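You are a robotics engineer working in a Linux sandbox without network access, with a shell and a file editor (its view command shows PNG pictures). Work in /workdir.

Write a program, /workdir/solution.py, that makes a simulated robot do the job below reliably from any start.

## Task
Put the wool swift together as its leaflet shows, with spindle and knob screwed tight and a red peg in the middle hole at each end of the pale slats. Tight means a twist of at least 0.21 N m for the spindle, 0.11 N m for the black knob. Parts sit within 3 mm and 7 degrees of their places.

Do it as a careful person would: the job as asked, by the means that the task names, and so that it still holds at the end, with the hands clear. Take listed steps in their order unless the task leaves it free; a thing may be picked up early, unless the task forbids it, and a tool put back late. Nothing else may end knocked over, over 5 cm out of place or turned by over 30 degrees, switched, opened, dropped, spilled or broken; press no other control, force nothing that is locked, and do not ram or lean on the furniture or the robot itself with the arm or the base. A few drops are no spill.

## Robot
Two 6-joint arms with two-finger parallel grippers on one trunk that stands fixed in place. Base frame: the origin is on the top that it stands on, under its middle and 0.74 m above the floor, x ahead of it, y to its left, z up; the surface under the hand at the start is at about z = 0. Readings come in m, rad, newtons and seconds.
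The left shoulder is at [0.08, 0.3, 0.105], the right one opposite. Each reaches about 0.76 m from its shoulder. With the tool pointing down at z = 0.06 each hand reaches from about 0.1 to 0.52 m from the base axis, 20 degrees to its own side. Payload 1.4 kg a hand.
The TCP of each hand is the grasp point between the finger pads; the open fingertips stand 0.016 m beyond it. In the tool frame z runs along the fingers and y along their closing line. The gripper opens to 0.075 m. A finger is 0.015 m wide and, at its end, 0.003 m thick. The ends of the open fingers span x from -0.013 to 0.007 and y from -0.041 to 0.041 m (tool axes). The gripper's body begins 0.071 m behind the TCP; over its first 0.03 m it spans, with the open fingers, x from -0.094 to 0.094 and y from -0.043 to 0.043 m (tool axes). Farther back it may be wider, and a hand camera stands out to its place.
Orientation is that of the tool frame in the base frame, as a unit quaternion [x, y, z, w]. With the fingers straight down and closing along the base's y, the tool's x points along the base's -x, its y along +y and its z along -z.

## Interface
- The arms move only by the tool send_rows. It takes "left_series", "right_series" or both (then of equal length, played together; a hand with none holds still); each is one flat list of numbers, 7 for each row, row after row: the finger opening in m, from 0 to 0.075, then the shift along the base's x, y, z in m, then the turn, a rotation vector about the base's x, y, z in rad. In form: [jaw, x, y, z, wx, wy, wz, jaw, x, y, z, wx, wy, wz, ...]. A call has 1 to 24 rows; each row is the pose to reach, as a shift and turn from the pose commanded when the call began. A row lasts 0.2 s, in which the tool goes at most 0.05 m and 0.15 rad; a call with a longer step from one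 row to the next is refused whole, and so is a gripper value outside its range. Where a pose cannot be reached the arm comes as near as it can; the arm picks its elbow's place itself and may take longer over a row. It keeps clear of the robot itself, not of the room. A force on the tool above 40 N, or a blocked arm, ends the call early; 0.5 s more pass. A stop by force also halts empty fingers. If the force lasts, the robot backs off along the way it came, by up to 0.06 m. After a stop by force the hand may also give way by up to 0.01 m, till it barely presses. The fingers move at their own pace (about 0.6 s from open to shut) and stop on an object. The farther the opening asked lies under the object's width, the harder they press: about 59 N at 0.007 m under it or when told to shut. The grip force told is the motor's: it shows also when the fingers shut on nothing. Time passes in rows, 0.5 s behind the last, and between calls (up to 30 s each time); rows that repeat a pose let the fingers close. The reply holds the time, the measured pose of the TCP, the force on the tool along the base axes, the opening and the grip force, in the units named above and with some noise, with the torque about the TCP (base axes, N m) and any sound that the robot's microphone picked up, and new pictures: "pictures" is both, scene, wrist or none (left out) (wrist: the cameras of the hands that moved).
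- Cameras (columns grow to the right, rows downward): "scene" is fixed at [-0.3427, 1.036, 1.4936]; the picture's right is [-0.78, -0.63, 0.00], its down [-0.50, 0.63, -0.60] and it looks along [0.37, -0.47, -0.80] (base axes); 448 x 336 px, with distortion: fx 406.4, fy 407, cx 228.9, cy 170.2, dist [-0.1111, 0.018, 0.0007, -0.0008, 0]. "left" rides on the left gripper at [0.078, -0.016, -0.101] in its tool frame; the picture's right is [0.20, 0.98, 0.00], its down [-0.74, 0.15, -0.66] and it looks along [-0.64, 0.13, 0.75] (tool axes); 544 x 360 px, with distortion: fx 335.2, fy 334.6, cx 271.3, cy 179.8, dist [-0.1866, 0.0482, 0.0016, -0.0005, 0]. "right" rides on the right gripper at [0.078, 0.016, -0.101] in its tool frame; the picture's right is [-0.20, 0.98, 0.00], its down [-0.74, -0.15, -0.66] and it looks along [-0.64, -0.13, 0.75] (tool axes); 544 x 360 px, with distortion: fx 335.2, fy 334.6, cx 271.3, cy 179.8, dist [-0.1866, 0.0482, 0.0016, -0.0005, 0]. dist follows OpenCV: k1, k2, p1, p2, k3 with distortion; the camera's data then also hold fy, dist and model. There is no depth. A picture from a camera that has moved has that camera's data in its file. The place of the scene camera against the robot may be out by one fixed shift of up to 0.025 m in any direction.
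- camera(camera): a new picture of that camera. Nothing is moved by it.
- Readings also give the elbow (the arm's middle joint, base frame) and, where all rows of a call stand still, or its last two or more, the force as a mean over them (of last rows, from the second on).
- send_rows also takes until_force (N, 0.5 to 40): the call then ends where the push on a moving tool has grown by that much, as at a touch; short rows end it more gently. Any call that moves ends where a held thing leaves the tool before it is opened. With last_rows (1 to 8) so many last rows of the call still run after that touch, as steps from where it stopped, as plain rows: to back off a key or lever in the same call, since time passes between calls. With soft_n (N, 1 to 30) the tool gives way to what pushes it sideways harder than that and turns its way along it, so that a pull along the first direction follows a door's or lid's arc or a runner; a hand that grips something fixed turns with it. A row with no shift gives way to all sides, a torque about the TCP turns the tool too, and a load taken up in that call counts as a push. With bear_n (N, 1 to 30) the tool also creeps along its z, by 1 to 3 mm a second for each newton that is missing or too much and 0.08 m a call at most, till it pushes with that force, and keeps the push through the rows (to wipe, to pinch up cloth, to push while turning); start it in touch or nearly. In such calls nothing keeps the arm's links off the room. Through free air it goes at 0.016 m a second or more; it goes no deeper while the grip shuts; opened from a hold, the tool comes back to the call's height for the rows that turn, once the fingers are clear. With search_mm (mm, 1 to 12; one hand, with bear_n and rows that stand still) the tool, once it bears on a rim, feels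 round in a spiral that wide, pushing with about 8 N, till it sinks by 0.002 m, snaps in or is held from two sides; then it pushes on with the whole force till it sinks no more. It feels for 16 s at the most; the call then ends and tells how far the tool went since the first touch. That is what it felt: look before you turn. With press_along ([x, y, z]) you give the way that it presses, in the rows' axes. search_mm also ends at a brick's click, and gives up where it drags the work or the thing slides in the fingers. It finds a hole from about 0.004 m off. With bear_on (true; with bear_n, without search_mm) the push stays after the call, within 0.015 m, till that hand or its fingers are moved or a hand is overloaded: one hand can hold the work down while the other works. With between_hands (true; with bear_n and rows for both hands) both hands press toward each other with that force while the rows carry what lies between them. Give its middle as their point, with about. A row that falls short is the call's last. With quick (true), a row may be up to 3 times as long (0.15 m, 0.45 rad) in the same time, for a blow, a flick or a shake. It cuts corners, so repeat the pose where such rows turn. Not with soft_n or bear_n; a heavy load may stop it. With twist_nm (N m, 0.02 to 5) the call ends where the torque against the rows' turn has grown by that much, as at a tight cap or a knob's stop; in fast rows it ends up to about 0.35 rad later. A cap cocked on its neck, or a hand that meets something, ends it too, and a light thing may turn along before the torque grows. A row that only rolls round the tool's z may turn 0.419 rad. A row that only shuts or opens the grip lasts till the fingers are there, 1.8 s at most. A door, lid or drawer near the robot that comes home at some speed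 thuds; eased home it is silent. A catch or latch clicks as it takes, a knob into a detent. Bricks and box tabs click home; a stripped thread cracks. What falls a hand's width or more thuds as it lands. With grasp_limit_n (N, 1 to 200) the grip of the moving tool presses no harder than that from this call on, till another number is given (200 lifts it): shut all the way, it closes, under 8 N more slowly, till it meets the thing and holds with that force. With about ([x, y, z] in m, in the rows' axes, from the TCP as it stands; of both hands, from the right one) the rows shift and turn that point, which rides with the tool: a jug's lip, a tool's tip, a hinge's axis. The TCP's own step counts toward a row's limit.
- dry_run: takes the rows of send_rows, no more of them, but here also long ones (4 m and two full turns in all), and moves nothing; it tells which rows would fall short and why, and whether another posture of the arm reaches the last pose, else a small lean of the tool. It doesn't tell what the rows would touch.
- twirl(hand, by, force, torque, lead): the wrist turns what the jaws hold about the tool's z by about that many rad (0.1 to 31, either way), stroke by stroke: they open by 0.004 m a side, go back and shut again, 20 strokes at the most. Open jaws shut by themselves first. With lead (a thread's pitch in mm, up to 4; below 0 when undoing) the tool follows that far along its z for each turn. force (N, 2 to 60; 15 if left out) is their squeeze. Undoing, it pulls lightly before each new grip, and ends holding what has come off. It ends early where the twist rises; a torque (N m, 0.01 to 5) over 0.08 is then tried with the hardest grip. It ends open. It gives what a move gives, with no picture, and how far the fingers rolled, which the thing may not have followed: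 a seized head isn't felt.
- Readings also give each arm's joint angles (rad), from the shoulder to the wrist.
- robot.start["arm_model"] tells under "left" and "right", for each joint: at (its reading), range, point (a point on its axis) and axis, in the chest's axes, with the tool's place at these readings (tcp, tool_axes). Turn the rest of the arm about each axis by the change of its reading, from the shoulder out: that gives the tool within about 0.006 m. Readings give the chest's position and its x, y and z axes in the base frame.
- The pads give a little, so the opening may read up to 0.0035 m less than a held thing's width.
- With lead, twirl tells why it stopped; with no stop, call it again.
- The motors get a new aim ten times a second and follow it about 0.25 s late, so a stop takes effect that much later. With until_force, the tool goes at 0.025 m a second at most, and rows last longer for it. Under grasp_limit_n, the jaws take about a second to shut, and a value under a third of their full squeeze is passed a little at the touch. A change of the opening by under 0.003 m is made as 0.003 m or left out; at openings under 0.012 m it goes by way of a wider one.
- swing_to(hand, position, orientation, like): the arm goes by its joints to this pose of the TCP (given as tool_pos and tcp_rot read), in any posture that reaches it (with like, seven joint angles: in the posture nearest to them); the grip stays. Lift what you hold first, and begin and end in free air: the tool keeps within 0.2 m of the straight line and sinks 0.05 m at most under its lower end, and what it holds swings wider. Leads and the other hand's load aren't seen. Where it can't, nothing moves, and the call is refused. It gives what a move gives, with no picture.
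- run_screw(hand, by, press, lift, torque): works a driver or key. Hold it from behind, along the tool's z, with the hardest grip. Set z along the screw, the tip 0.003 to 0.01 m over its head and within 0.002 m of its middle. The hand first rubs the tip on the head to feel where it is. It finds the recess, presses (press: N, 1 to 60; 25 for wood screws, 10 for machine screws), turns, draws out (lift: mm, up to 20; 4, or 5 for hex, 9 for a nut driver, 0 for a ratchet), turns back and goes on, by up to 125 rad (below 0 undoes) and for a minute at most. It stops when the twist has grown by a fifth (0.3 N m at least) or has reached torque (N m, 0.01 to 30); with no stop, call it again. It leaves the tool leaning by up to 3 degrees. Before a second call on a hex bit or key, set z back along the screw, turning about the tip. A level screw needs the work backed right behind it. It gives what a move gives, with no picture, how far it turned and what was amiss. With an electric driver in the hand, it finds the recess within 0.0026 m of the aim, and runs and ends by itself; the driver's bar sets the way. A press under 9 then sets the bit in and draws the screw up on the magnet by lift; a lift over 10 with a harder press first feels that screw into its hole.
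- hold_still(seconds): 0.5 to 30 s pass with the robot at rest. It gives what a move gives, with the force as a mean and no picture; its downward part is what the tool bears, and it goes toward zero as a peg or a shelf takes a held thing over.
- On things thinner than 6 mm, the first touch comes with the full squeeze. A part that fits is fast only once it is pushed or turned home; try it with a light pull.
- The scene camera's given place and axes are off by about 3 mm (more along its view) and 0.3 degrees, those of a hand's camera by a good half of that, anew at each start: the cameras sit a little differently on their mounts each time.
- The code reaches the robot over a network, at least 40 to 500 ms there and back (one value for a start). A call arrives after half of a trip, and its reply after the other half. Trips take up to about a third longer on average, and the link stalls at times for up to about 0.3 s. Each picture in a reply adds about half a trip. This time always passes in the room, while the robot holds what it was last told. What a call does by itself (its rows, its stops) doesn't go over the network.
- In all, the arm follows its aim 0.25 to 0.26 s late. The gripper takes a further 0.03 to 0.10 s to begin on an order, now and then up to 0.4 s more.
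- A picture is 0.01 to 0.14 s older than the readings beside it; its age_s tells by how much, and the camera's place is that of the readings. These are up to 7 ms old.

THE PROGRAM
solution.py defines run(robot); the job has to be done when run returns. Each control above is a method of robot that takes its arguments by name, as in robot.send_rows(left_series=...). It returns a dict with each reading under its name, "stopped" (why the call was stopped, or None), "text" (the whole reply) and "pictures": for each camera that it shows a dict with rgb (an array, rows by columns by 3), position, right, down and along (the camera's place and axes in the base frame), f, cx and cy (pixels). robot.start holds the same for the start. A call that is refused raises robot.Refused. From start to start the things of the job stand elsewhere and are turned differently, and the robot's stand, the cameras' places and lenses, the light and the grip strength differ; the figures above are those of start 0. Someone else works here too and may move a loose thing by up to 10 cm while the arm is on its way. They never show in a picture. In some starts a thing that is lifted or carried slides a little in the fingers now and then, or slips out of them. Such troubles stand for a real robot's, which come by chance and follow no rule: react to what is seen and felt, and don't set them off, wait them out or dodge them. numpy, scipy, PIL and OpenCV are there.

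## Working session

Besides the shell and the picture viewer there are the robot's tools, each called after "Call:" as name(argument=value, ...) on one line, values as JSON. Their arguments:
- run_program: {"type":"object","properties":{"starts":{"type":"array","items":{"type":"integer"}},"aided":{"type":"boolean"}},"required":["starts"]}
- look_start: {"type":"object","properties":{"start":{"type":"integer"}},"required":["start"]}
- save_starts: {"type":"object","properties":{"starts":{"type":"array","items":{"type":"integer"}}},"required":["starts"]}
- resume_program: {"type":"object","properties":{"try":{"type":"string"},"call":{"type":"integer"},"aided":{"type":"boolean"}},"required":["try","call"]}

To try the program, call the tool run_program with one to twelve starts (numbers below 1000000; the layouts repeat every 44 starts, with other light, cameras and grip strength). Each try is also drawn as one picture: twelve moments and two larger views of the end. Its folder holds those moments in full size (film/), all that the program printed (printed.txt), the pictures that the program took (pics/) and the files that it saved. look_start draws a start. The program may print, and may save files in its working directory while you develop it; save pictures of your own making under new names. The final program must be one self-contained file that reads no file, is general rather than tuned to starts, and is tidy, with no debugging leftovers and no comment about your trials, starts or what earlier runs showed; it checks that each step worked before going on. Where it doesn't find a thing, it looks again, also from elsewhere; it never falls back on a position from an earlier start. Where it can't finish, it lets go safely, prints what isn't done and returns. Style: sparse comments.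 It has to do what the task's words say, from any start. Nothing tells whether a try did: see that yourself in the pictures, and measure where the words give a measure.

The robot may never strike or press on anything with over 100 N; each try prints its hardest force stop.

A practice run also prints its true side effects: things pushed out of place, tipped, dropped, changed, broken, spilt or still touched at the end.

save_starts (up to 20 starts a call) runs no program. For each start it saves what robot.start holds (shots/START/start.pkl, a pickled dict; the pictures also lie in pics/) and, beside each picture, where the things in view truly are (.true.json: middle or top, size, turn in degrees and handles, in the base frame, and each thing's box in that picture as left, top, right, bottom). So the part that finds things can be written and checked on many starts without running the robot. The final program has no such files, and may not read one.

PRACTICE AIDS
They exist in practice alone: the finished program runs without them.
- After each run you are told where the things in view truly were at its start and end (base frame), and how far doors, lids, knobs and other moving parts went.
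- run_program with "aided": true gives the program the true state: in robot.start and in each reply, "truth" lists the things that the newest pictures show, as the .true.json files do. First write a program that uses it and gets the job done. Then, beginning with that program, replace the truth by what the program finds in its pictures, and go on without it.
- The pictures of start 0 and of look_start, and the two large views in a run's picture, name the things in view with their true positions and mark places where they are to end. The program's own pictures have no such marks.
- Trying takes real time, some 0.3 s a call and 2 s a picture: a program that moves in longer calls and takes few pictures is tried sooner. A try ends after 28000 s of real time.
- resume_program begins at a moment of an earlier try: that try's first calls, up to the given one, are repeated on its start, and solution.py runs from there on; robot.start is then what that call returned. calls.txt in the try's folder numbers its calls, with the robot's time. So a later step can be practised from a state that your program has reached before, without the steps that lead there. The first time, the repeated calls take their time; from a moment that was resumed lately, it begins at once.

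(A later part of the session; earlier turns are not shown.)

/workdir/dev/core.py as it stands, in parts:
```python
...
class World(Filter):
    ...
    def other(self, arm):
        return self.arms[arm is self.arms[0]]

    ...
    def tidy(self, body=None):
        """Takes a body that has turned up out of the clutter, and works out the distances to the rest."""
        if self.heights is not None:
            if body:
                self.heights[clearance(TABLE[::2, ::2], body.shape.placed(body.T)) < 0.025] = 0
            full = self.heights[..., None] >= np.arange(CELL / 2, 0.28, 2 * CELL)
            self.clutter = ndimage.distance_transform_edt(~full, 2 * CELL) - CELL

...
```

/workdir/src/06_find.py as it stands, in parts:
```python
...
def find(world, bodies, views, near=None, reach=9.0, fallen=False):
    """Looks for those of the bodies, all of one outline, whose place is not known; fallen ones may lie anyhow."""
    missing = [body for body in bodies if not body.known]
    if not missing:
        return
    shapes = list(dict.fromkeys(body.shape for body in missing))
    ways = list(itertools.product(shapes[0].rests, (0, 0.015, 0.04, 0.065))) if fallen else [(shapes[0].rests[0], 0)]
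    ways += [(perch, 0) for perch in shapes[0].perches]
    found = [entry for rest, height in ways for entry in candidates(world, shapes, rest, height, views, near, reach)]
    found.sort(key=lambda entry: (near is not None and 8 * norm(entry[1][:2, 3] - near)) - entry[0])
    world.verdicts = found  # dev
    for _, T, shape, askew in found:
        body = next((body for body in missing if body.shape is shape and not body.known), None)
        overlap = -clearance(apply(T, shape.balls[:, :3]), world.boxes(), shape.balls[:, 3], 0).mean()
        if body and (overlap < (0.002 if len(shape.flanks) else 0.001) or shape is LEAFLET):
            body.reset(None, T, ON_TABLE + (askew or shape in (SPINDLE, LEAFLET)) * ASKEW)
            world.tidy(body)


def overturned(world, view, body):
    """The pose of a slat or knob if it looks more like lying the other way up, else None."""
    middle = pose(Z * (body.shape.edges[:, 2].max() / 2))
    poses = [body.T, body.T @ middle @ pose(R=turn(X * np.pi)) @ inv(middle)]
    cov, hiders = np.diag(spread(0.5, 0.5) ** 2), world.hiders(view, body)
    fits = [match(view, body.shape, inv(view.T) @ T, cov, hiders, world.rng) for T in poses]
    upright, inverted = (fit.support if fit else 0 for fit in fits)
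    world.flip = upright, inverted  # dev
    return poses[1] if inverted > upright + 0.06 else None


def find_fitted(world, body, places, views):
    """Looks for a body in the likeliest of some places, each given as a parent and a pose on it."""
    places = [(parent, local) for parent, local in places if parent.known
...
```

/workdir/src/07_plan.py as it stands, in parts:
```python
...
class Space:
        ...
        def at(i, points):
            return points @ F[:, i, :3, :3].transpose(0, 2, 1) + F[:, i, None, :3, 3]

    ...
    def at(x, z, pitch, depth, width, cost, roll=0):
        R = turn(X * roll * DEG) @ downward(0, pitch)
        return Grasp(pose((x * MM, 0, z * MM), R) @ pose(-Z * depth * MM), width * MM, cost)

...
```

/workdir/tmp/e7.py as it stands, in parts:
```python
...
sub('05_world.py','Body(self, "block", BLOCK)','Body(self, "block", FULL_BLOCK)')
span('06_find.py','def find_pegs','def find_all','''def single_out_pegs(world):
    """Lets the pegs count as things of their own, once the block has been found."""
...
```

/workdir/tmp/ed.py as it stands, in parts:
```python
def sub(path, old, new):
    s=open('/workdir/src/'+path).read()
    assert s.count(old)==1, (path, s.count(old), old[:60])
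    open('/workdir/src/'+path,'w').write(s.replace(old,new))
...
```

```bash
cd /workdir && cat tmp/ed.py && cat > tmp/e.py <<'E'
from ed import *
sub('06_find.py','''            world.tidy(body)


def overturned''','''            world.tidy(body)
    if len(shapes) == 2 and all(body.known for body in missing):
        sort_twins(*missing, found)


def sort_twins(a, b, found):
    """Swaps two slats of one outline if, taken together, they look more like each other."""
    def score(body, at):
        return max((score for score, T, shape, _ in found if shape is body.shape and norm((T - at.T)[:3, 3]) < 0.02),
                   default=0)

    if score(a, b) + score(b, a) > score(a, a) + score(b, b):
        a.local, b.local = b.local, a.local


def overturned''')
E
cd tmp && python3 e.py && cd .. && cat src/07z_site.py && sed -n 1,279p src/07_plan.py
```

```text
def sub(path, old, new):
    s=open('/workdir/src/'+path).read()
    assert s.count(old)==1, (path, s.count(old), old[:60])
    open('/workdir/src/'+path,'w').write(s.replace(old,new))
def span(path, a, b, new):
    s=open('/workdir/src/'+path).read(); i=s.index(a); j=s.index(b,i) if b else len(s)
    open('/workdir/src/'+path,'w').write(s[:i]+new+s[j:])
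# ---------------------------------------------------------------- where the swift is built

# A part's place on its anchor; the height above it where the two meet; how closely to aim there,
# in mm and degrees of heading; and its play once it is in.
Seat = namedtuple("Seat", "anchor local depth aim play")
# The height above its seat where a screwed part first rests, where to grip it, and the torque to read.
Thread = namedtuple("Thread", "length grip torque")
THREADS = {SPINDLE: Thread(0.005, 0.041, 0.42), KNOB: Thread(0.008, 0.027, 0.25)}
LEAD = 0.00125 / (2 * np.pi)
BEARING = 15
RELAY = 5
TRIES = 9


def leaflet_order(world):
    """The parts that go onto the base slat, each with its seat."""
    def seat(anchor, x, z, yaw, depth, aim, play):
        return Seat(anchor, flat(x * MM, 0, yaw * DEG, z * MM), depth * MM, aim,
                    np.r_[0.35 * MM, 0.35 * MM, 0.25 * MM, np.array(play) * DEG])

    holes = [seat(slat, x, 2, 0, 16, (0.6, 8), (1, 1, 0)) for slat in (world.lower, world.upper) for x in (122, -122)]
    return {world.cross: seat(world.base, 0, 0, 90, 9, (0.4, 0.6), (0.1, 0.1, 0.9)),
            world.spindle: seat(world.base, 0, 3, 0, 15, (0.6, 8), (0.3, 0.3, 0)),
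            world.discs[0]: seat(world.spindle, 0, 41, 0, 47, (0.7, 8), (0.3, 0.3, 0)),
            world.lower: seat(world.spindle, 0, 50, 45, 38, (0.7, 2), (1.5, 1.5, 6)),
            world.upper: seat(world.lower, 0, 0, 90, 29, (0.7, 1), (0.4, 0.4, 0.9)),
            world.discs[1]: seat(world.spindle, 0, 68, 0, 20, (0.7, 8), (0.7, 0.7, 0)),
            world.knob: seat(world.spindle, 0, 78, 0, 10, (0.6, 8), (0.3, 0.3, 0)),
            **dict(zip(world.pegs, holes))}


def laid_out(world, site):
    """The poses of all parts of a swift whose base slat lies at the site."""
    poses = {world.base: site}
    for body, seat in leaflet_order(world).items():
        poses[body] = poses[seat.anchor] @ seat.local
    return poses


def seatings(world, body, T, seat, gone=(), ghost=()):
    """The ratings for fitting a part; the knob has to be held from above for its first turn."""
    places = ratings(world, body, T, HOVER + (seat.depth if seat else HOVER), gone, ghost)
    for costs, tools, _ in places:
        costs[(tools[:, 2, 2] > -0.9) & (body.shape is KNOB)] = np.inf
    return places


def distance_map(space, z):
    """A function from places to how far the nearest obstacle is at some height."""
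    distances = space.distance(TABLE[::2, ::2] + Z * z, space.boxes + GUARDED.placed())
    return lambda P: ndimage.map_coordinates(distances, np.moveaxis((P - TABLE[0, 0])[..., :2] / (2 * CELL), -1, 0),
                                             order=1, mode="nearest")


def spokes(sites, yaw, length):
    """Points along a slat, for many sites given as x, y and heading."""
    along = np.c_[np.cos(sites[:, 2] + yaw), np.sin(sites[:, 2] + yaw), np.zeros(len(sites))]
    return (sites * (1, 1, 0))[:, None] + np.linspace(-1, 1, 17)[:, None] * (length / 2 - 0.01) * along[:, None]


def in_the_way(world, sites, margin=0.042):
    """For each small part on the table, whether it lies too near a swift at each of the sites."""
    dark = np.hstack([spokes(sites, yaw, 0.28) for yaw in (0, np.pi / 2)])
    both = np.hstack([dark] + [spokes(sites, yaw * np.pi / 4, 0.34) for yaw in (1, 3)])
    small = {world.spindle: dark, world.discs[0]: dark, world.discs[1]: both, world.knob: both}
    return {body: clearance(points * (1, 1, 0) + Z * 0.008, body.shape.placed(body.T), 0, 0.05).min(1) < margin
            for body, points in small.items() if body.known and body.parent is None}


def rough_costs(world, sites):
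    """A first rating of many sites, by the room round them and their distance from the arms."""
    crowded = in_the_way(world, sites)
    costs = RELAY * sum(crowded.values(), np.zeros(len(sites)))
    for gone, z, yaws, length in (([], 0.009, [0], 0.28), ([world.cross], 0.009, [2], 0.28),
                                  ([world.cross, world.lower, world.upper], 0.062, [1, 3], 0.34)):
        space = Space(world, world.arms[0], [world.base, *crowded, *gone], parked=True)
        distance = distance_map(space, z)
        room = np.min([distance(spokes(sites, yaw * np.pi / 4, length)).min(1) for yaw in yaws], 0) - 0.02
        costs += np.where(room < 0.006, np.inf, 4 * ramp(room, 0.035, 0.006) ** 2)
    near, far = np.sort([norm(sites[:, :2] - foot(side)[:2], axis=1) for side in SIDES.values()], 0)
    return costs + 40 * np.maximum(abs(near - 0.265) - 0.04, 0) + 10 * np.maximum(far - 0.38, 0)


def appraise(world, site, limit):
    """What it costs to build the swift at a site, step by step; it gives up beyond the limit."""
    poses, order, gone, ghost, total = laid_out(world, site), leaflet_order(world), [], [], 0
    for body, T in poses.items():
        if body in order or norm(T - body.T) > 0.001:
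            places = seatings(world, body, T, order.get(body), gone, ghost)
            cost = 2 * RELAY + min(rating[0].min() for rating in places)
            if body is world.pegs[0]:
                peg_picks = [ratings(world, peg, peg.T, LIFT, gone, ghost) for peg in world.pegs if peg.known]
            if body.shape is PEG:
                cost = min([cost] + [cheapest(holds(world, body, picks, places)) for picks in peg_picks])
            elif body.known:
                cost = min(cost, cheapest(holds(world, body, ratings(world, body, body.T, LIFT, gone, ghost), places)))
            total += min(cost, 50)
        ghost, gone = ghost + body.shape.placed(T), gone + [body] * (body.shape is not PEG)
        if body.shape in THREADS:
            thread = THREADS[body.shape]
            sweeps = [stroke(Space(world, arm, gone, ghost, True), T[:3, 3] + Z * (thread.grip + thread.length))
                      for arm in world.arms]
            total += 12 / (max(first - last for first, last in sweeps) + 0.2) - 3.6
        if total > limit:
            break
    return total


def choose_site(world):
    """The best place for the base slat; the discs are put in the order that suits it."""
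    grid = itertools.product(np.arange(0.16, 0.42, 0.0125), np.arange(-0.4, 0.5, 0.0125), np.arange(24) * np.pi / 24)
    sites = np.vstack([(*world.base.T[:2, 3], heading(world.base.T)), list(grid)])
    costs = []
    for _ in world.discs:
        costs.append(np.hstack([rough_costs(world, some) for some in np.array_split(sites, 6)]))
        world.discs.reverse()
    discs, swapped, costs = world.discs, np.argmin(costs, 0), np.min(costs, 0)
    best, left = (np.inf, world.base.T, discs), costs.copy()
    for _ in range(24):
        i = np.argmin(left)
        if left[i] + 8 >= best[0]:
            break
        world.discs = discs[::-1] if swapped[i] else discs
        cost = costs[i] + appraise(world, flat(*sites[i]), best[0] - costs[i])
        world.trace.append((sites[i], costs[i], cost))  # dev
        best = min(best, (cost, flat(*sites[i]), world.discs), key=lambda entry: entry[0])
        apart = norm(sites[:, :2] - sites[i, :2], axis=1) / 0.05 + abs(wrap(sites[:, 2] - sites[i, 2], np.pi)) / 0.6
        left += 6 * ramp(apart, 1.5, 0.5)
    world.discs = best[2]
    return best[1]


def takings(world, body):
    """The ratings for taking a part from where it is; a held one has only the grasp that it is in."""
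    if not body.held:
        return ratings(world, body, body.T, clearing(world, body))
    used = np.r_[np.zeros(len(grasps(body.shape)), bool), True]
    return [(np.where(used & (arm is body.parent), 0, np.inf), used, used) for arm in world.arms]


def free_spots(world, shape, release, maps, rated):
    """Places all over the table for a part to be let go at, and a first cost: by room, and by the arms' reach."""
    upright = len(shape.flanks) and abs(release[2, 2]) > 0.99
    spots = np.array([flat(*spot) for spot in itertools.product(
        np.arange(0.1, 0.5, 0.02), np.arange(-0.56, 0.6, 0.02), np.arange(1 if upright else 12) * np.pi / 6)])
    balls = shape.balls[::max(len(shape.balls) // 10, 1)]
    P = np.array([apply(spot @ release, balls[:, :3]) for spot in spots])
    room = (np.min([distance(P) for distance in maps], 0) - balls[:, 3]).min(1)
    costs = np.where(room < 0.014, np.inf, 3 * ramp(room, 0.045, 0.014))
    awkward = [25 * np.maximum(abs(norm(spots[:, :2, 3] - foot(arm.side)[:2], axis=1) - 0.31) - 0.09, 0)
               for arm in world.arms]
    for rating in rated:
        costs += np.min([min(cost.min(), 9) + extra for (cost, _, _), extra in zip(rating, awkward)], 0)
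    return spots, costs


def stopover(world, body, site, height=0.0):
    """A free place on the table from which a part can go on to its seat: the cost, and the way to just over it."""
    poses, order, shape = laid_out(world, site), leaflet_order(world), body.shape
    parts = [part for part in poses if part.shape is not PEG or part is body]
    earlier = [part for part in parts[:parts.index(body)] if not part.seat]
    ghost = [box for part in earlier for box in part.shape.placed(poses[part])]
    picks = takings(world, body)
    places = seatings(world, body, poses[body], order.get(body), earlier, ghost)
    space = Space(world, world.arms[0], [body], [box for part in parts for box in part.shape.placed(poses[part])], True)
    maps, options = [distance_map(space, z) for z in (0.008, 0.06)], []
    toppled = body.T[2, 2] < 0.9 < shape.rests[0][2, 2]
    releases = shape.rests + shape.tips if toppled or shape is PEG else shape.rests[:1]
    for release in sorted(releases, key=lambda release: -shape.settled(release)[2, 2]):
        rest, goals = shape.settled(release), places
        if toppled and rest[2, 2] < body.T[2, 2] - 0.3:
            break
        spots, costs = free_spots(world, shape, release, maps, (picks, places))
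        costs += 6 * any(release is tip for tip in shape.tips)
        costs += 4 * sum(norm((spots - end)[:, :2, 3], axis=1) for end in (body.T, poses[body]))
        costs -= 4 * norm((body.T - poses[body])[:2, 3])
        wanted = 15 if len(shape.flanks) and abs(release[2, 2]) > 0.99 else 40
        for i in np.argsort(costs + world.rng.uniform(0, 1.5, len(spots)))[:5 * wanted]:
            if np.isinf(costs[i]) or not wanted:
                break
            puts = ratings(world, body, raised(spots[i] @ release, height))
            ways = holds(world, body, picks, puts)
            if ways or toppled:
                regrasps = ratings(world, body, spots[i] @ rest, LIFT, earlier, ghost)
                onward = cheapest(holds(world, body, regrasps, goals))
                cost = min(onward, 70 - 10 * rest[2, 2]) + costs[i] / 2
                options += [(way.cost + cost, way) for way in ways[:1]]
                wanted -= bool(ways)
                if toppled:
                    # Such a place serves in turn as a goal for the ways of lying that are worse.
                    places = [(np.minimum(place[0], put[0] + onward + RELAY), *place[1:])
                              for place, put in zip(places, puts)]
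    return min(options, key=lambda option: option[0], default=(np.inf, None))


def open_seats(world, shape):
    """The seats that a part of this shape could be in by now."""
    return [seat for part, seat in leaflet_order(world).items()
            if part.shape is shape and (seat.anchor.seat or seat.anchor is world.base)]


def clearing(world, body):
    """How far a part has to be lifted to come free."""
    offsets = [((inv(seat.anchor.T @ seat.local) @ body.T)[:3, 3], seat.depth)
               for seat in open_seats(world, body.shape)]
    return max([LIFT] + [depth + HOVER - offset[2] for offset, depth in offsets
                         if norm(offset[:2]) < 0.005 and offset[2] > -0.005])


def handle(world, swings):
    """The best hold on a peg for taking the pale slats through some swings, that peg and its shifts."""
    ways = []
    for peg in (peg for peg in world.pegs if peg.seat):
        shifts = np.array([pose((swing @ peg.T - peg.T)[:3, 3]) for swing in swings])
        rated = ratings(world, peg, peg.T, 0)
        for hold in holds(world, peg, rated, rated):
            q = hold.arm.solve(shifts @ hold.pick)
            space = Space(world, hold.arm, [world.lower, world.upper, peg], parked=True)
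            if hold.arm.leeway(q).min() > 0.08 and space.room(q, hand_balls(hold.arm.side, hold.gap)).min() > 0.003:
                ways.append((hold, peg, shifts))
    if not ways:
        raise Blocked("neither hand can swing the pale slats")
    return min(ways, key=lambda way: way[0].cost)
# ---------------------------------------------------------------- planning

# Rows of balls across a finger: z, radius, the x of the rearmost, how many.
FINGER = [(14.4, 1.5, -4, 3), (8, 2, -10, 3), (0, 2.7, -17, 4), (-10, 3.8, -25, 5), (-22, 6.5, -34, 5),
          (-37, 9.5, -52, 5), (-57, 12, -84, 6)]
REACH = np.array([0.4, 0.4, 0.35, 0.25, 0.2, 0.17])


@functools.lru_cache
def hand_balls(side, gap):
    balls = [(x, s * (gap / MM / 2 + r), z, r + max(-z, 0) / 20) for s in (-1, 1)
             for z, r, back, n in FINGER for x in np.linspace(back, 6.5 - r, n)]
    balls += [(x, y, -80, 22) for x in (-77, -54, -31, -9) for y in (-30, 0, 30)]
    balls += [(-50, 0, -115, 42), (-44, 0, -165, 38), (80, -16 * side, -108, 23), (50, -12 * side, -114, 18),
              (18, -6 * side, -117, 20)]
    return np.array(balls) * MM


def lowest(T, balls):
    """The height of the lowest of some balls, for many poses."""
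    return (T[:, 2, :3] @ balls[:, :3].T + T[:, 2, 3:] - balls[:, 3]).min(1)


def passing(points):
    """How near the straight way between each two points comes to the origin."""
    start, way = points[:, None], points - points[:, None]
    share = np.clip(-(start * way).sum(2) / ((way * way).sum(2) + 1e-12), 0, 1)
    return norm(start + share[..., None] * way, axis=2)


def rest_posture(arm):
    return np.array([70 * DEG * arm.side, -0.1, -0.2, -0.25, 0, 0])


class Space:
    """The obstacles for one arm, with the other as it stands or as it will be parked."""

    # The robot refuses to take its arms nearer to each other than about this.
    GUARD = 0.045
    # The leaflet leans on the wall and so tells where it is; while it has not been seen, the arms keep short.
    BEHIND_LEAFLET, SHORT = 0.195, 0.64

    def __init__(self, world, arm, but=(), extra=(), parked=False):
        self.arm, self.clutter, other = arm, world.clutter, world.other(arm)
        self.boxes = world.boxes(but) + STAND.placed() + list(extra)
        limbs = other.limbs(rest_posture(other) if parked else other.posture)
        self.boxes += HAND_CAMERA.placed(limbs[-1][1])
        limbs += [(HAND, raised(other.T, -0.04))] * bool(other.load and not parked)
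        self.neighbour = [box for shape, T in limbs for box in shape.placed(T)]
        self.wall = world.leaflet.T[0, 3] + self.BEHIND_LEAFLET if world.leaflet.known else self.SHORT

    def distance(self, P, boxes, radii=0.0, limit=0.07):
        d = self.wall - P[..., 0]
        if self.clutter is not None:
            cell = np.moveaxis((P - TABLE[0, 0] - Z * CELL) / (2 * CELL), -1, 0)
            d = np.minimum(d, ndimage.map_coordinates(self.clutter, cell, order=1, mode="nearest"))
        return np.minimum(d - radii, clearance(P, boxes, radii, limit))

    def room(self, q, balls, others=True, floor=0.0, limit=0.035):
        """The least distance to an obstacle in each posture, for the arm and the balls at its tool."""
        F = self.arm.stand @ frames(self.arm.side, q)

        def at(i, points):
            return points @ F[:, i, :3, :3].transpose(0, 2, 1) + F[:, i, None, :3, 3]

        hand = at(6, balls[:, :3])
        links = np.hstack([at(2, np.outer([0, -0.06, -0.12], Z)), at(3, np.outer(np.arange(5) * -0.05, X))])
        P, radii = np.hstack([hand, links]), np.r_[balls[:, 3], np.full(8, 0.048)]
        d = np.minimum(self.distance(P, self.boxes, radii, limit), P[..., 2] - floor - radii)
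        if others:
            d = np.minimum(d, clearance(P, self.neighbour, radii + self.GUARD * (radii > 0.0105), limit))
        own = clearance((hand - F[:, 2, None, :3, 3]) @ F[:, 2, :3, :3], UPPER_ARM.placed(), balls[:, 3], limit)
        feet = clearance(hand, GUARDED.placed(), balls[:, 3], limit)
        return np.hstack([d, own, feet]).min(1)

    def detours(self, ends, balls, scatter, rng, n=600):
        """Postures round about the way between two; they keep a load level and mostly low."""
        arm, t = self.arm, np.clip(rng.uniform(-0.08, 1.08, (n, 1)), 0, 1)
        tools = arm.stand @ forward(arm.side, ends)
        via = ends[0] + t * (ends[1] - ends[0]) + rng.normal(0, scatter, (n, 6)) * rng.uniform(0, 1, (n, 1))
        T = arm.stand @ forward(arm.side, via)
        via += rng.uniform(0, 1, (n, 1)) * rng.uniform((0, -0.7, -0.4, 0, 0, 0), (0, 0, 0.2, 0.5, 0, 0), (n, 6))
        if arm.load:
            for tool, up in zip(T, unit((1 - t) * tools[0, 2, :3] + t * tools[1, 2, :3])):
                tool[:3, :3] = between(tool[:3, :3] @ up, Z) @ tool[:3, :3]
            floors = rng.choice([0.024, lowest(tools, balls).max() + 0.005, 0.1], n, p=(0.45, 0.4, 0.15))
            T[:, 2, 3] += floors + rng.exponential(0.2 * scatter, n) - lowest(T, balls)
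            via = np.where(rng.random((n, 1)) > scatter - 0.15, arm.solve(T), via)
        exits = [T for step in (0.02, 0.04, 0.07) for T in (raised(tools, step), tools @ pose(-Z * step))]
        via = np.vstack([arm.solve(np.vstack(exits)), via])
        return via[arm.leeway(via) > 0.05]

    def route(self, goal, balls, rng):
        """Postures that lead to the goal in straight joint moves, as wide of things as its ends allow."""
        arm = self.arm
        ends = np.array([arm.posture, goal])
        tight = self.room(ends, balls) - 0.002

        def free(q):
            away = norm((q[:, None] - ends) * REACH, axis=2)
            return self.room(q, balls) >= np.minimum((tight + 0.25 * np.maximum(away - 0.01, 0)).min(1), margin)

        @functools.cache
        def snag(a, b):
            q = np.linspace(a, b, 3 + int(norm(np.subtract(a, b) * REACH) / 0.008))
            for some in (q[2::5], q):
                stuck = some[~free(some)]
                if len(stuck):
                    return stuck[len(stuck) // 2]

        def height(q):
            T = arm.stand @ forward(arm.side, q) @ arm.load.local
            return (T[..., 2, :3] @ arm.load.shape.balls[:, :3].T + T[..., 2, 3:]).max(-1)

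        for margin, scatter in ((0.02, 0.15), (0.02, 0.35), (0.013, 0.3), (0.009, 0.4), (0.006, 0.5)):
            snag.cache_clear()
            if not arm.load and snag(*map(tuple, ends)) is None:
                return list(ends)
            via = self.detours(ends, balls, scatter, rng)
            nodes = np.vstack([ends, via[free(via)][:90]])
            costs = norm((nodes[:, None] - nodes) * REACH, axis=2)
            if arm.load:
                tops = height(nodes)
                costs *= 0.3 + (tops[:, None] + tops + 4 * height((nodes[:, None] + nodes) / 2)) / 0.3
            costs += 0.05
            for _ in range(400):
                lengths, onward = dijkstra(costs, indices=1, return_predecessors=True)
                if np.isinf(lengths[0]):
                    break
                path = [0]
                while path[-1] != 1:
                    path.append(onward[path[-1]])
                for a, b in zip(path, path[1:]):
                    stuck = snag(tuple(nodes[a]), tuple(nodes[b]))
                    if stuck is not None:
                        costs *= 1 + 0.5 * ramp(passing(((nodes - stuck) * REACH)[:, :4]), 0.06, 0)
                        costs[a, b] = costs[b, a] = np.inf
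                        break
                else:
                    return list(nodes[path])
        raise Blocked("there is no free way for the %s arm" % arm.name)


def vantages(world, arm, point, distance, but=()):
    """Postures from which the hand camera has a free view of a point, each with its cost and line of sight."""
    yaws, leans, rolls, ranges = np.array(list(itertools.product(
        np.arange(36) * np.pi / 18, (0.2, 0.45, 0.7, 0.85, 1, 1.15, 1.3), np.arange(-6, 7) * 0.4,
        (1, 1.15, 1.3, 1.5, 1.75, 2.1)))).T
    ahead = arm.camera.local[:3, :3] @ unit(np.array([0, -0.25, 1]))
    R = Rotation.from_euler("yz", np.c_[0.45 - leans, yaws]).as_matrix() @ DOWN
    R = R @ Rotation.from_rotvec(np.outer(rolls, ahead)).as_matrix()
    sights, tools = R @ ahead, np.tile(np.eye(4), (len(R), 1, 1))
    eyes = point - sights * distance * ranges[:, None]
    tools[:, :3, :3], tools[:, :3, 3] = R, eyes - R @ arm.camera.local[:3, 3]
    q = arm.solve(tools)
    ok = np.flatnonzero(arm.leeway(q) > 0.1)
    ok = ok[Space(world, arm, [arm.load]).room(q[ok], hand_balls(arm.side, 0.075)) > 0.03] if len(ok) else ok
    solids = np.vstack([world.other(arm).solids()] + [body.shape.solids @ inv(body.T)
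                                                      for body in world.bodies() if body not in but])
    around = point + np.vstack([AROUND[::2] * 0.012, (0, 0, 0), Z * 0.015])
    costs = (ranges + 0.3 * (abs(leans - 0.8) + abs(rolls) + norm((q - arm.posture) * REACH, axis=1)))[ok]
    costs += [3 * hidden(solids @ pose(eyes[i]), around - eyes[i], 0.002).mean() for i in ok]
    return [(costs[k], q[ok[k]], sights[ok[k]]) for k in np.argsort(costs)]


Grasp = namedtuple("Grasp", "tool width cost")
Hold = namedtuple("Hold", "cost arm grasp pick place gap parting")


@functools.cache
def grasps(shape):
    """Tool poses in a part's axes, with the width between the fingers and a cost."""
    def at(x, z, pitch, depth, width, cost, roll=0):
        R = turn(X * roll * DEG) @ downward(0, pitch)
        return Grasp(pose((x * MM, 0, z * MM), R) @ pose(-Z * depth * MM), width * MM, cost)

    if shape is DISC:
        return [at(0, z, pitch, 12, 40, 2 * abs(pitch - 0.1)) for pitch, z in
                ((0, 5.8), (0.2, 6.3), (0.4, 6.8), (0.6, 7), (0.8, 7), (1, 7), (-0.25, 6.8), (1.3, 4.5), (-1.2, 4.5))]
    if shape is KNOB:
        return ([at(0, 19, pitch, 8, 32, 2 * min(abs(pitch), 1))
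                 for pitch in (0, 0.2, 0.4, 0.6, 0.8, -0.3, -0.55, -0.8, 1.57, -1.57, 3.14)]
                + [at(0, z, pitch, 12, 32, 2) for z, pitch in ((19, 0.95), (19, 1.1), (15.5, 2.5), (15.5, 2.65))]
                + [at(0, 19, pitch, 8, 33, 2.5 + abs(pitch), roll) for pitch in (0, -0.3, 0.3) for roll in (-12, 12)])
    if shape is SPINDLE:
        return [at(0, z, pitch, depth, width, cost + 0.5 * abs(pitch - 0.3))
                for z, depth, width, cost in ((28, 6, 32, 0), (58, 8, 10, 1)) for pitch in
                (-3, -2.5, -2, -1.57, -1.2, -1, -0.85, -0.7, -0.5, 0, 0.3, 0.5, 0.7, 0.85, 1, 1.2, 1.57, 2)]
    if shape is PEG:
        # The head is thicker than the shank, so it has to stay outside the fingers.
        return ([at(0, z, pitch, 2, 17, abs(z - 55) / 40 + abs(pitch + 0.6))
                 for z in (42, 55, 68) for pitch in (-0.4, -0.55, -0.7, -0.9, -1.15)]
                + [at(0, z, pitch, 10, 17, 1.5 + abs(abs(pitch) - 0.8)) for z, pitch in
                   ((60, -0.8), (60, -1.1), (60, -1.57), (35, -1.57), (80, -1.57), (45, 1.05), (60, 1.25), (70, 1.57))])
    return ([at(x, 9, pitch, 9.5 + 5 * abs(pitch), 34, cost + 1.5 * abs(pitch - 0.1))
             for x, cost in ((33, 0), (55, 0.6), (80, 2), (0, 0.5), (-45, 1.5)) for pitch in (0, 0.2, 0.4, 0.6, -0.25)]
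            + [at(x, 9, pitch, depth, width, abs(x) / 40 + 2 * pitch, roll) for x in (33, -33, 70) for pitch in (0, 0.4)
               for roll, depth, width in ((90, 19, 18), (-90, 19, 18), (180, 17, 34))])


def grasps_of(body):
    """The grasps of a part, and last the one that it is held in, as it has become if the part has slid."""
    if not body.held:
        return grasps(body.shape)
    grasp, tool = body.parent.hold.grasp, inv(body.local)
    slid = (abs(tool - grasp.tool)[2] > (0.1, 0.1, 0.1, 0.0025)).any()
    return grasps(body.shape) + [grasp._replace(tool=tool) if slid else grasp]


def spins(shape, T):
    """The poses that a part cannot be told from T in; a lying one keeps a level y among them."""
    if not len(shape.flanks):
        return np.array([T, T @ flat(0, 0, np.pi)])
    return np.array([T @ flat(0, 0, np.arctan2(T[2, 1], T[2, 0]) + a) for a in np.arange(24) * np.pi / 12])


BACK, LIFT, HOVER = 0.04, 0.03, 0.015


def rate(space, body, T, lift):
    """For each grasp of a part at the pose T: the cost, tool pose and jaw opening of the best way to take it."""
    arm, options = space.arm, grasps_of(body)
    tools = spins(body.shape, T)[None] @ np.array([grasp.tool for grasp in options])[:, None]
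    q = arm.solve(np.array([tools, tools @ pose(-Z * BACK / 2), tools @ pose(-Z * BACK),
                            raised(tools, lift / 2), raised(tools, lift)]))
    leeways = arm.leeway(q).min(0)
    strain = 3 * ramp(leeways, 0.3, 0.05) + 0.15 * q[0, ..., 5] ** 2 + 0.8 * q[0, ..., 4] ** 2
    strain += 12 * np.maximum(norm(tools[..., :2, 3] - foot(arm.side)[:2], axis=-1) - 0.45, 0)
    strain[(leeways < 0.05) | (abs(tools[..., 2, 1]) > 0.95) | (tools[..., 2, 2] > 0.1)] = np.inf
    costs, gaps, each = np.full(leeways.shape, np.inf), np.zeros(leeways.shape), np.arange(len(options))
    ranks, widths = strain.argsort(1).argsort(1), np.array([grasp.width for grasp in options])
    near = copy.copy(space)
    near.boxes = space.boxes + body.shape.placed(T)
    for (first, last), width, (spare, cost) in itertools.product(
            ((0, 1), (1, 5), (5, 24)), set(widths), ((0.02, 0), (0.011, 0.8), (0.006, 2))):
        i, j = np.nonzero((ranks >= first) & (ranks < last) & (widths == width)[:, None]
                          & (costs.min(1)[:, None] > strain + cost + 0.5))
        balls = hand_balls(arm.side, width + spare)
        high = lowest(tools[i, j], balls) > 0.0005
        i, j = i[high], j[high]
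        if len(i):
            room = np.vstack([near.room(q[:3, i, j].reshape(-1, 6), balls, True, -0.004, 0.006).reshape(3, -1),
                              space.room(q[3:, i, j].reshape(-1, 6), balls, True, -0.004, 0.006).reshape(2, -1)]).min(0)
            total = np.where(room > 0.0012, strain[i, j] + cost + 4 * ramp(room, 0.005, 0), np.inf)
            gaps[i, j] = np.where(total < costs[i, j], width + spare, gaps[i, j])
            costs[i, j] = np.minimum(total, costs[i, j])
    best = costs.argmin(1)
    return costs[each, best], tools[each, best], gaps[each, best]


def ratings(world, body, T, lift=LIFT, gone=(), ghost=()):
    """Both arms' ratings of a part's grasps at T, with some bodies gone and some boxes added."""
    return [rate(Space(world, arm, [body, *gone], ghost, True), body, T, lift) for arm in world.arms]


def holds(world, body, picks, places):
    """The ways for either arm to take a part from one rated pose to another, the best first."""
    found = [Hold(pick[0][i] + place[0][i] + grasp.cost, arm, grasp, pick[1][i], place[1][i], pick[2][i], place[2][i])
             for arm, pick, place in zip(world.arms, picks, places) for i, grasp in enumerate(grasps_of(body))]
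    return sorted((hold for hold in found if np.isfinite(hold.cost)), key=lambda hold: hold.cost)


def cheapest(found):
    return found[0].cost if found else np.inf


def stroke(space, grip):
    """The widest clockwise sweep of headings, up to half a turn, in which a hand can grip a point from above."""
    arm = space.arm
    yaws = np.arctan2(*(grip - foot(arm.side))[1::-1]) + np.linspace(1.85, -1.85, 38)
    tools = np.array([pose(grip, downward(yaw)) for yaw in yaws])
    q = arm.solve(tools)
    ok = (arm.leeway(q) > 0.09) & (arm.leeway(arm.solve(raised(tools, 0.006))) > 0.06)
    if ok.any():
        ok[ok] = space.room(q[ok], hand_balls(arm.side, 0.056)) > 0.003
    runs = [yaws[part] for part, in ndimage.find_objects(ndimage.label(ok)[0])]
    run = max(runs, key=len, default=yaws[:1])
    spare = max(len(run) - 32, 0) // 2
    return run[spare], run[spare:spare + 32][-1]
```

```bash
cd /workdir && cat dbg; grep -n -E "TROUBLE|followed|site|fetch|!dis|placed|search" runs/031_start30/dbg.txt | cut -c1-170 | head -50
```

```text
#!/bin/bash
# dbg [run-glob] [from-pattern] [width] [to-pattern]
d=$(ls -d /workdir/runs/${1:-}* | head -1); [ -d /workdir/runs/$1 ] && d=/workdir/runs/$1
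if [ -n "${2:-}" ]; then awk -v a="$2" -v b="${4:-@@@}" '$0~a&&!s{s=1} s{print} s&&$0~b{exit}' $d/dbg.txt; else cat $d/dbg.txt; fi | sed 's/head pan, tilt: \[[^]]*\]//; s/np.float64//g; s/; the commanded pose is now.*//; s/  */ /g; s/^ //' | grep -v ' v[0-9]* [lr] $\|send_rows None $\|hold_still None $\|CHECKP' | cut -d' ' -f1,3- | cut -c1-${3:-200}
88: 21    34 site [235.  75.] 120.0
89: 21    34 fetch base slat 0.3828 inf
103: 41   103 fetch cross slat 0.3667 inf
112: 52   123 v93 l !dis:45,0.09,0.0,0
116: 56   131 v95 l !dis:45,0.13,0.0,0
121: 59   135 v97 l !dis:55,0.05,0.0,0
133: 68   156 v99 l !dis:50,0.12,0.0,0
137: 72   161 v101 l !dis:45,0.04,0.0,0
145: 78   171 v103 l !dis:55,0.05,0.0,0
157: 87   192 v105 l !dis:49,0.05,0.0,0
162: 92   201 v107 l !dis:54,0.04,0.0,0
174:101   222 v109 l !dis:42,0.05,0.0,0
178:105   226 v111 l !dis:45,0.09,0.0,0
183:108   230 v113 l !dis:54,0.08,0.0,0
193:116   244 v115 l !dis:55,0.07,0.0,0
204:124   263 v117 l !dis:50,0.04,0.0,0
206:125   266 TROUBLE the cross slat does not go into its place
211:136   289 v120 l !bas:158,0.46,0.3,9 !dis:48,0.04,0.0,0
212:136   289 v121 l !bas:161,0.81,0.8,2 !dis:46,0.05,0.0,0
214:136   289 followed base slat [232.83  83.26   0.  ]
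215:136   289 v122 l !bas:141,0.71,0.7,1 !dis:46,0.05,0.0,0
225:144   305 v124 l !dis:45,0.08,0.0,0
232:149   313 v126 l !dis:49,0.07,0.0,0
243:157   332 v128 l !dis:41,0.06,0.0,0
247:161   336 v130 l !dis:41,0.08,0.0,0
254:166   344 v132 l !dis:46,0.07,0.0,0
267:176   368 v134 l !dis:46,0.05,0.0,0
270:180   378 v135 r !spi:62,0.81,0.8,2 !dis:46,0.02,0.0,0
283:190   394 v138 l !dis:53,0.09,0.0,0
293:198   416 v139 r !spi:62,0.69,0.7,2 !dis:52,0.02,0.0,0
295:199   416 v140 l !dis:48,0.08,0.0,0
297:202   420 v141 r !dis:53,0.04,0.0,0 !spi:60,0.70,0.8,0
299:203   420 v142 l !dis:51,0.12,0.0,0
306:209   433 v143 r !dis:58,0.02,0.0,0 !spi:59,0.58,0.6,0
322:221   458 v146 l !dis:41,0.06,0.0,0
324:222   461 TROUBLE the cross slat does not go into its place
325:227   472 v147 l !dis:52,0.05,0.0,0
329:231   480 v149 l !dis:41,0.06,0.0,0
336:237   492 v150 r !dis:112,0.26,0.0,1
338:238   492 v151 l !dis:56,0.05,0.0,0
351:250   522 v152 r cro:254,0.74,0.6,1 !dis:92,0.22,0.0,1
353:251   522 v153 l !dis:49,0.06,0.0,0
357:255   526 v155 l !dis:41,0.07,0.0,0
368:264   549 v156 r !dis:86,0.20,0.0,1
370:265   549 v157 l !dis:51,0.08,0.0,0
375:270   558 v159 l !dis:58,0.07,0.0,0
388:281   579 v161 l !dis:53,0.06,0.0,0
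399:290   600 v163 l !dis:41,0.05,0.0,0
403:294   605 v165 l !dis:41,0.07,0.0,0
416:304   628 v167 l !dis:41,0.05,0.0,0
```

```bash
cd /workdir && for r in runs/02[5-9]_* runs/03*; do [ -f $r/dbg.txt ] && echo "$(basename $r): $(grep -E 'followed' $r/dbg.txt | awk '{print $2"s:"$4}' | tr '\n' ' ' | cut -c1-150)"; done | head -70; cat dev/harness.py | head -80
```

```text
025_start12: 
025_start13: 87s:cross 
025_start22: 138s:lower 363s:base 644s:knob 831s:lower 845s:lower 1165s:knob 1191s:knob 1318s:lower 1385s:lower 1741s:base 
025_start3: 185s:cross 2083s:block 
025_start32: 
025_start43: 122s:base 
025_start5: 
025_start8: 640s:upper 
026_start3: 
027_start14: 
027_start17: 
027_start18: 
027_start29: 
027_start34: 
027_start38: 
027_start39: 
027_start47: 1649s:lower 1673s:lower 
027_start52: 
027_start66: 724s:lower 
027_start7: 97s:cross 
027_start87: 1252s:peg 1280s:peg 1354s:peg 
028_start10: 
028_start4: 
028_start44: 
028_start46: 
028_start53: 
028_start6: 
028_start61: 
028_start62: 
028_start82: 364s:base 
028_start83: 
029_start62: 
030_start111: 
030_start15: 371s:block 
030_start19: 368s:base 414s:disc 
030_start24: 
030_start26: 
030_start55: 
030_start60: 359s:base 
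030_start64: 
030_start69: 756s:base 1079s:spindle 
030_start71: 
031_start104: 
031_start113: 742s:upper 799s:upper 799s:upper 
031_start28: 
031_start30: 289s:base 1301s:disc 1349s:block 
031_start31: 
031_start33: 
031_start35: 457s:upper 
031_start36: 321s:base 
031_start70: 
031_start99: 
import gzip, pickle, time, os, traceback, sys
np.set_printoptions(precision=2, suppress=True, linewidth=170)
class Logged:
    def __init__(s, robot, n=0):
        s.robot, s.start, s.Refused, s.n = robot, robot.start, robot.Refused, n
        s.log = [('start', {}, s.strip(robot.start))]; s.f = open('dbg.txt', 'w', buffering=1); s.t = robot.start.get('time_s', 0)
    def strip(s, r): return {k: ({c: {a: b for a, b in p.items() if a != 'rgb'} for c, p in v.items()} if k == 'pictures' else v) for k, v in r.items()}
    def __getattr__(s, name):
        def call(**k):
            r = getattr(s.robot, name)(**k); s.n += 1; s.log.append((name, k, s.strip(r))); s.t = r.get('time_s', s.t)
            extra = [l for l in r.get('text', '').split('\n') if l and not l.startswith(('left_', 'right_', 'chest', 'time_s', 'left joints allow', 'right joints allow', 'truth', 'picture', 'head pan'))]
            if name != 'camera' and (extra or r['stopped']): s.say('  <', name, r['stopped'], ' | '.join(extra)[:500])
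            return r
        return call
    def say(s, *a): print(f'{s.n:3d} {s.t:5.0f}', *[round(x, 4) if isinstance(x, float) else x for x in a], file=s.f)
R = None
Scout.note = lambda self, *a: R.say(*a)
def _done(self, what):
    self.tried = []; R.say('DONE', what); where(self); checkpoint(self, str(R.n))
Builder.done = _done
_observe = World.observe
def observe(self, view, but=()):
    seen = _observe(self, view, but); observe.n += 1
    R.say(f'v{observe.n}', view.arm.name[0], ' '.join(f"{'' if b in seen else '!'}{'M' if hasattr(f,'moved') else ''}{b.name[:3]}:{f.count},{f.support:.2f},{f.tint:.1f},{f.surprise:.0f}" for b, f in view.fits.items() if f and (b not in seen and f.count > 40 or f.surprise > 15 or hasattr(f,'moved') or f.support < 0.75 and f.count > 40) and b.name != 'leaflet'))
    im = cv2.resize((255 * (np.clip(view.image, 0, 255) / 255) ** 0.8).astype(np.uint8)[..., ::-1].copy(), None, fx=2, fy=2, interpolation=cv2.INTER_CUBIC)
    for f in view.fits.values():
        if f:
            for u, w in zip(f.u, f.hits): cv2.circle(im, tuple(np.round(((u + .5) * 2 - .5) * 8).astype(int)), 7, (0, 255, 0) if w > .5 else (0, 0, 255), -1, cv2.LINE_AA, 3)
    cv2.imwrite(f'v{observe.n:03d}.jpg', im, [cv2.IMWRITE_JPEG_QUALITY, 85])
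    R.fits.append((R.n, view.arm.name, view.T, view.arm.q.copy(), view.arm.play.copy(), view.arm.T, [(b.name, b in seen, f.T, f.information) for b, f in view.fits.items() if f]))
    return seen
observe.n = 0
World.observe = observe
_look = Driver.look
def dlook(self, arm):
    view = _look(self, arm); w = self.world
    keep = w.clutter, w.heights; w.clutter = w.heights = None
    class P(pickle.Pickler):
        def persistent_id(s, o): return plain(o)
    pic = dict(R.log[-1][2]['pictures'][arm.name], rgb=cv2.imencode('.jpg', view.rgb, [cv2.IMWRITE_JPEG_QUALITY, 98, cv2.IMWRITE_JPEG_SAMPLING_FACTOR, cv2.IMWRITE_JPEG_SAMPLING_FACTOR_444])[1])
    reply, w.reply = w.reply, None
    with gzip.open(f'w{R.n:04d}.gz', 'wb', 1) as f: P(f).dump((arm.name, pic, w))
    w.clutter, w.heights = keep; w.reply = reply
    return view
Driver.look = dlook
SHAPES = {k: v for k, v in globals().items() if isinstance(v, Shape)}
def plain(o):
    if isinstance(o, Shape): return ('shape', next(k for k, v in SHAPES.items() if v is o))
    if o is R: return ('robot', '')
    if isinstance(o, (View, Sighting)): return ('none', '')
    if isinstance(o, type) and o.__name__ in globals() and globals()[o.__name__] is o and o.__module__ == Shape.__module__: return ('class', o.__name__)
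def checkpoint(job, tag):
    class P(pickle.Pickler):
        def persistent_id(s, o): return plain(o)
    with open(f'ck_{tag}.pkl', 'wb') as f: P(f).dump((R.n, job))
    R.say('CHECKPOINT', tag, R.n)
def restore(path):
    class U(pickle.Unpickler):
        def persistent_load(s, p): return {'shape': SHAPES, 'class': globals(), 'robot': {'': R}, 'none': {'': None}}[p[0]][p[1]]
    n, job = U(open(path, 'rb')).load()
    if R: R.n = n
    return job
def where(job):
    R.say(' '.join(f"{b.name[:3]}{(b.T[:3, 3] * 1000).round().astype(int).tolist()}" for b in job.world.bodies() if not b.seat).replace(', ', ','))
final_run = run
def run(robot):
    global R
    R = Logged(robot); R.fits = []; t0 = time.time()
    try: main(R)
    except Exception:
        R.say(" | ".join(f"{f.name}:{f.lineno}" for f in traceback.extract_tb(sys.exc_info()[2])), traceback.format_exc().splitlines()[-1]); print(traceback.format_exc().splitlines()[-1][:200])
    finally:
        pickle.dump(R.log, open('log.pkl', 'wb')); pickle.dump(R.fits, open('fits.pkl', 'wb'))
        R.say('real', round(time.time() - t0), 'cpu', round(time.process_time()))
_survey = Scout.survey
def survey(self):
    _survey(self); self.done('survey')
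Scout.survey = survey
```

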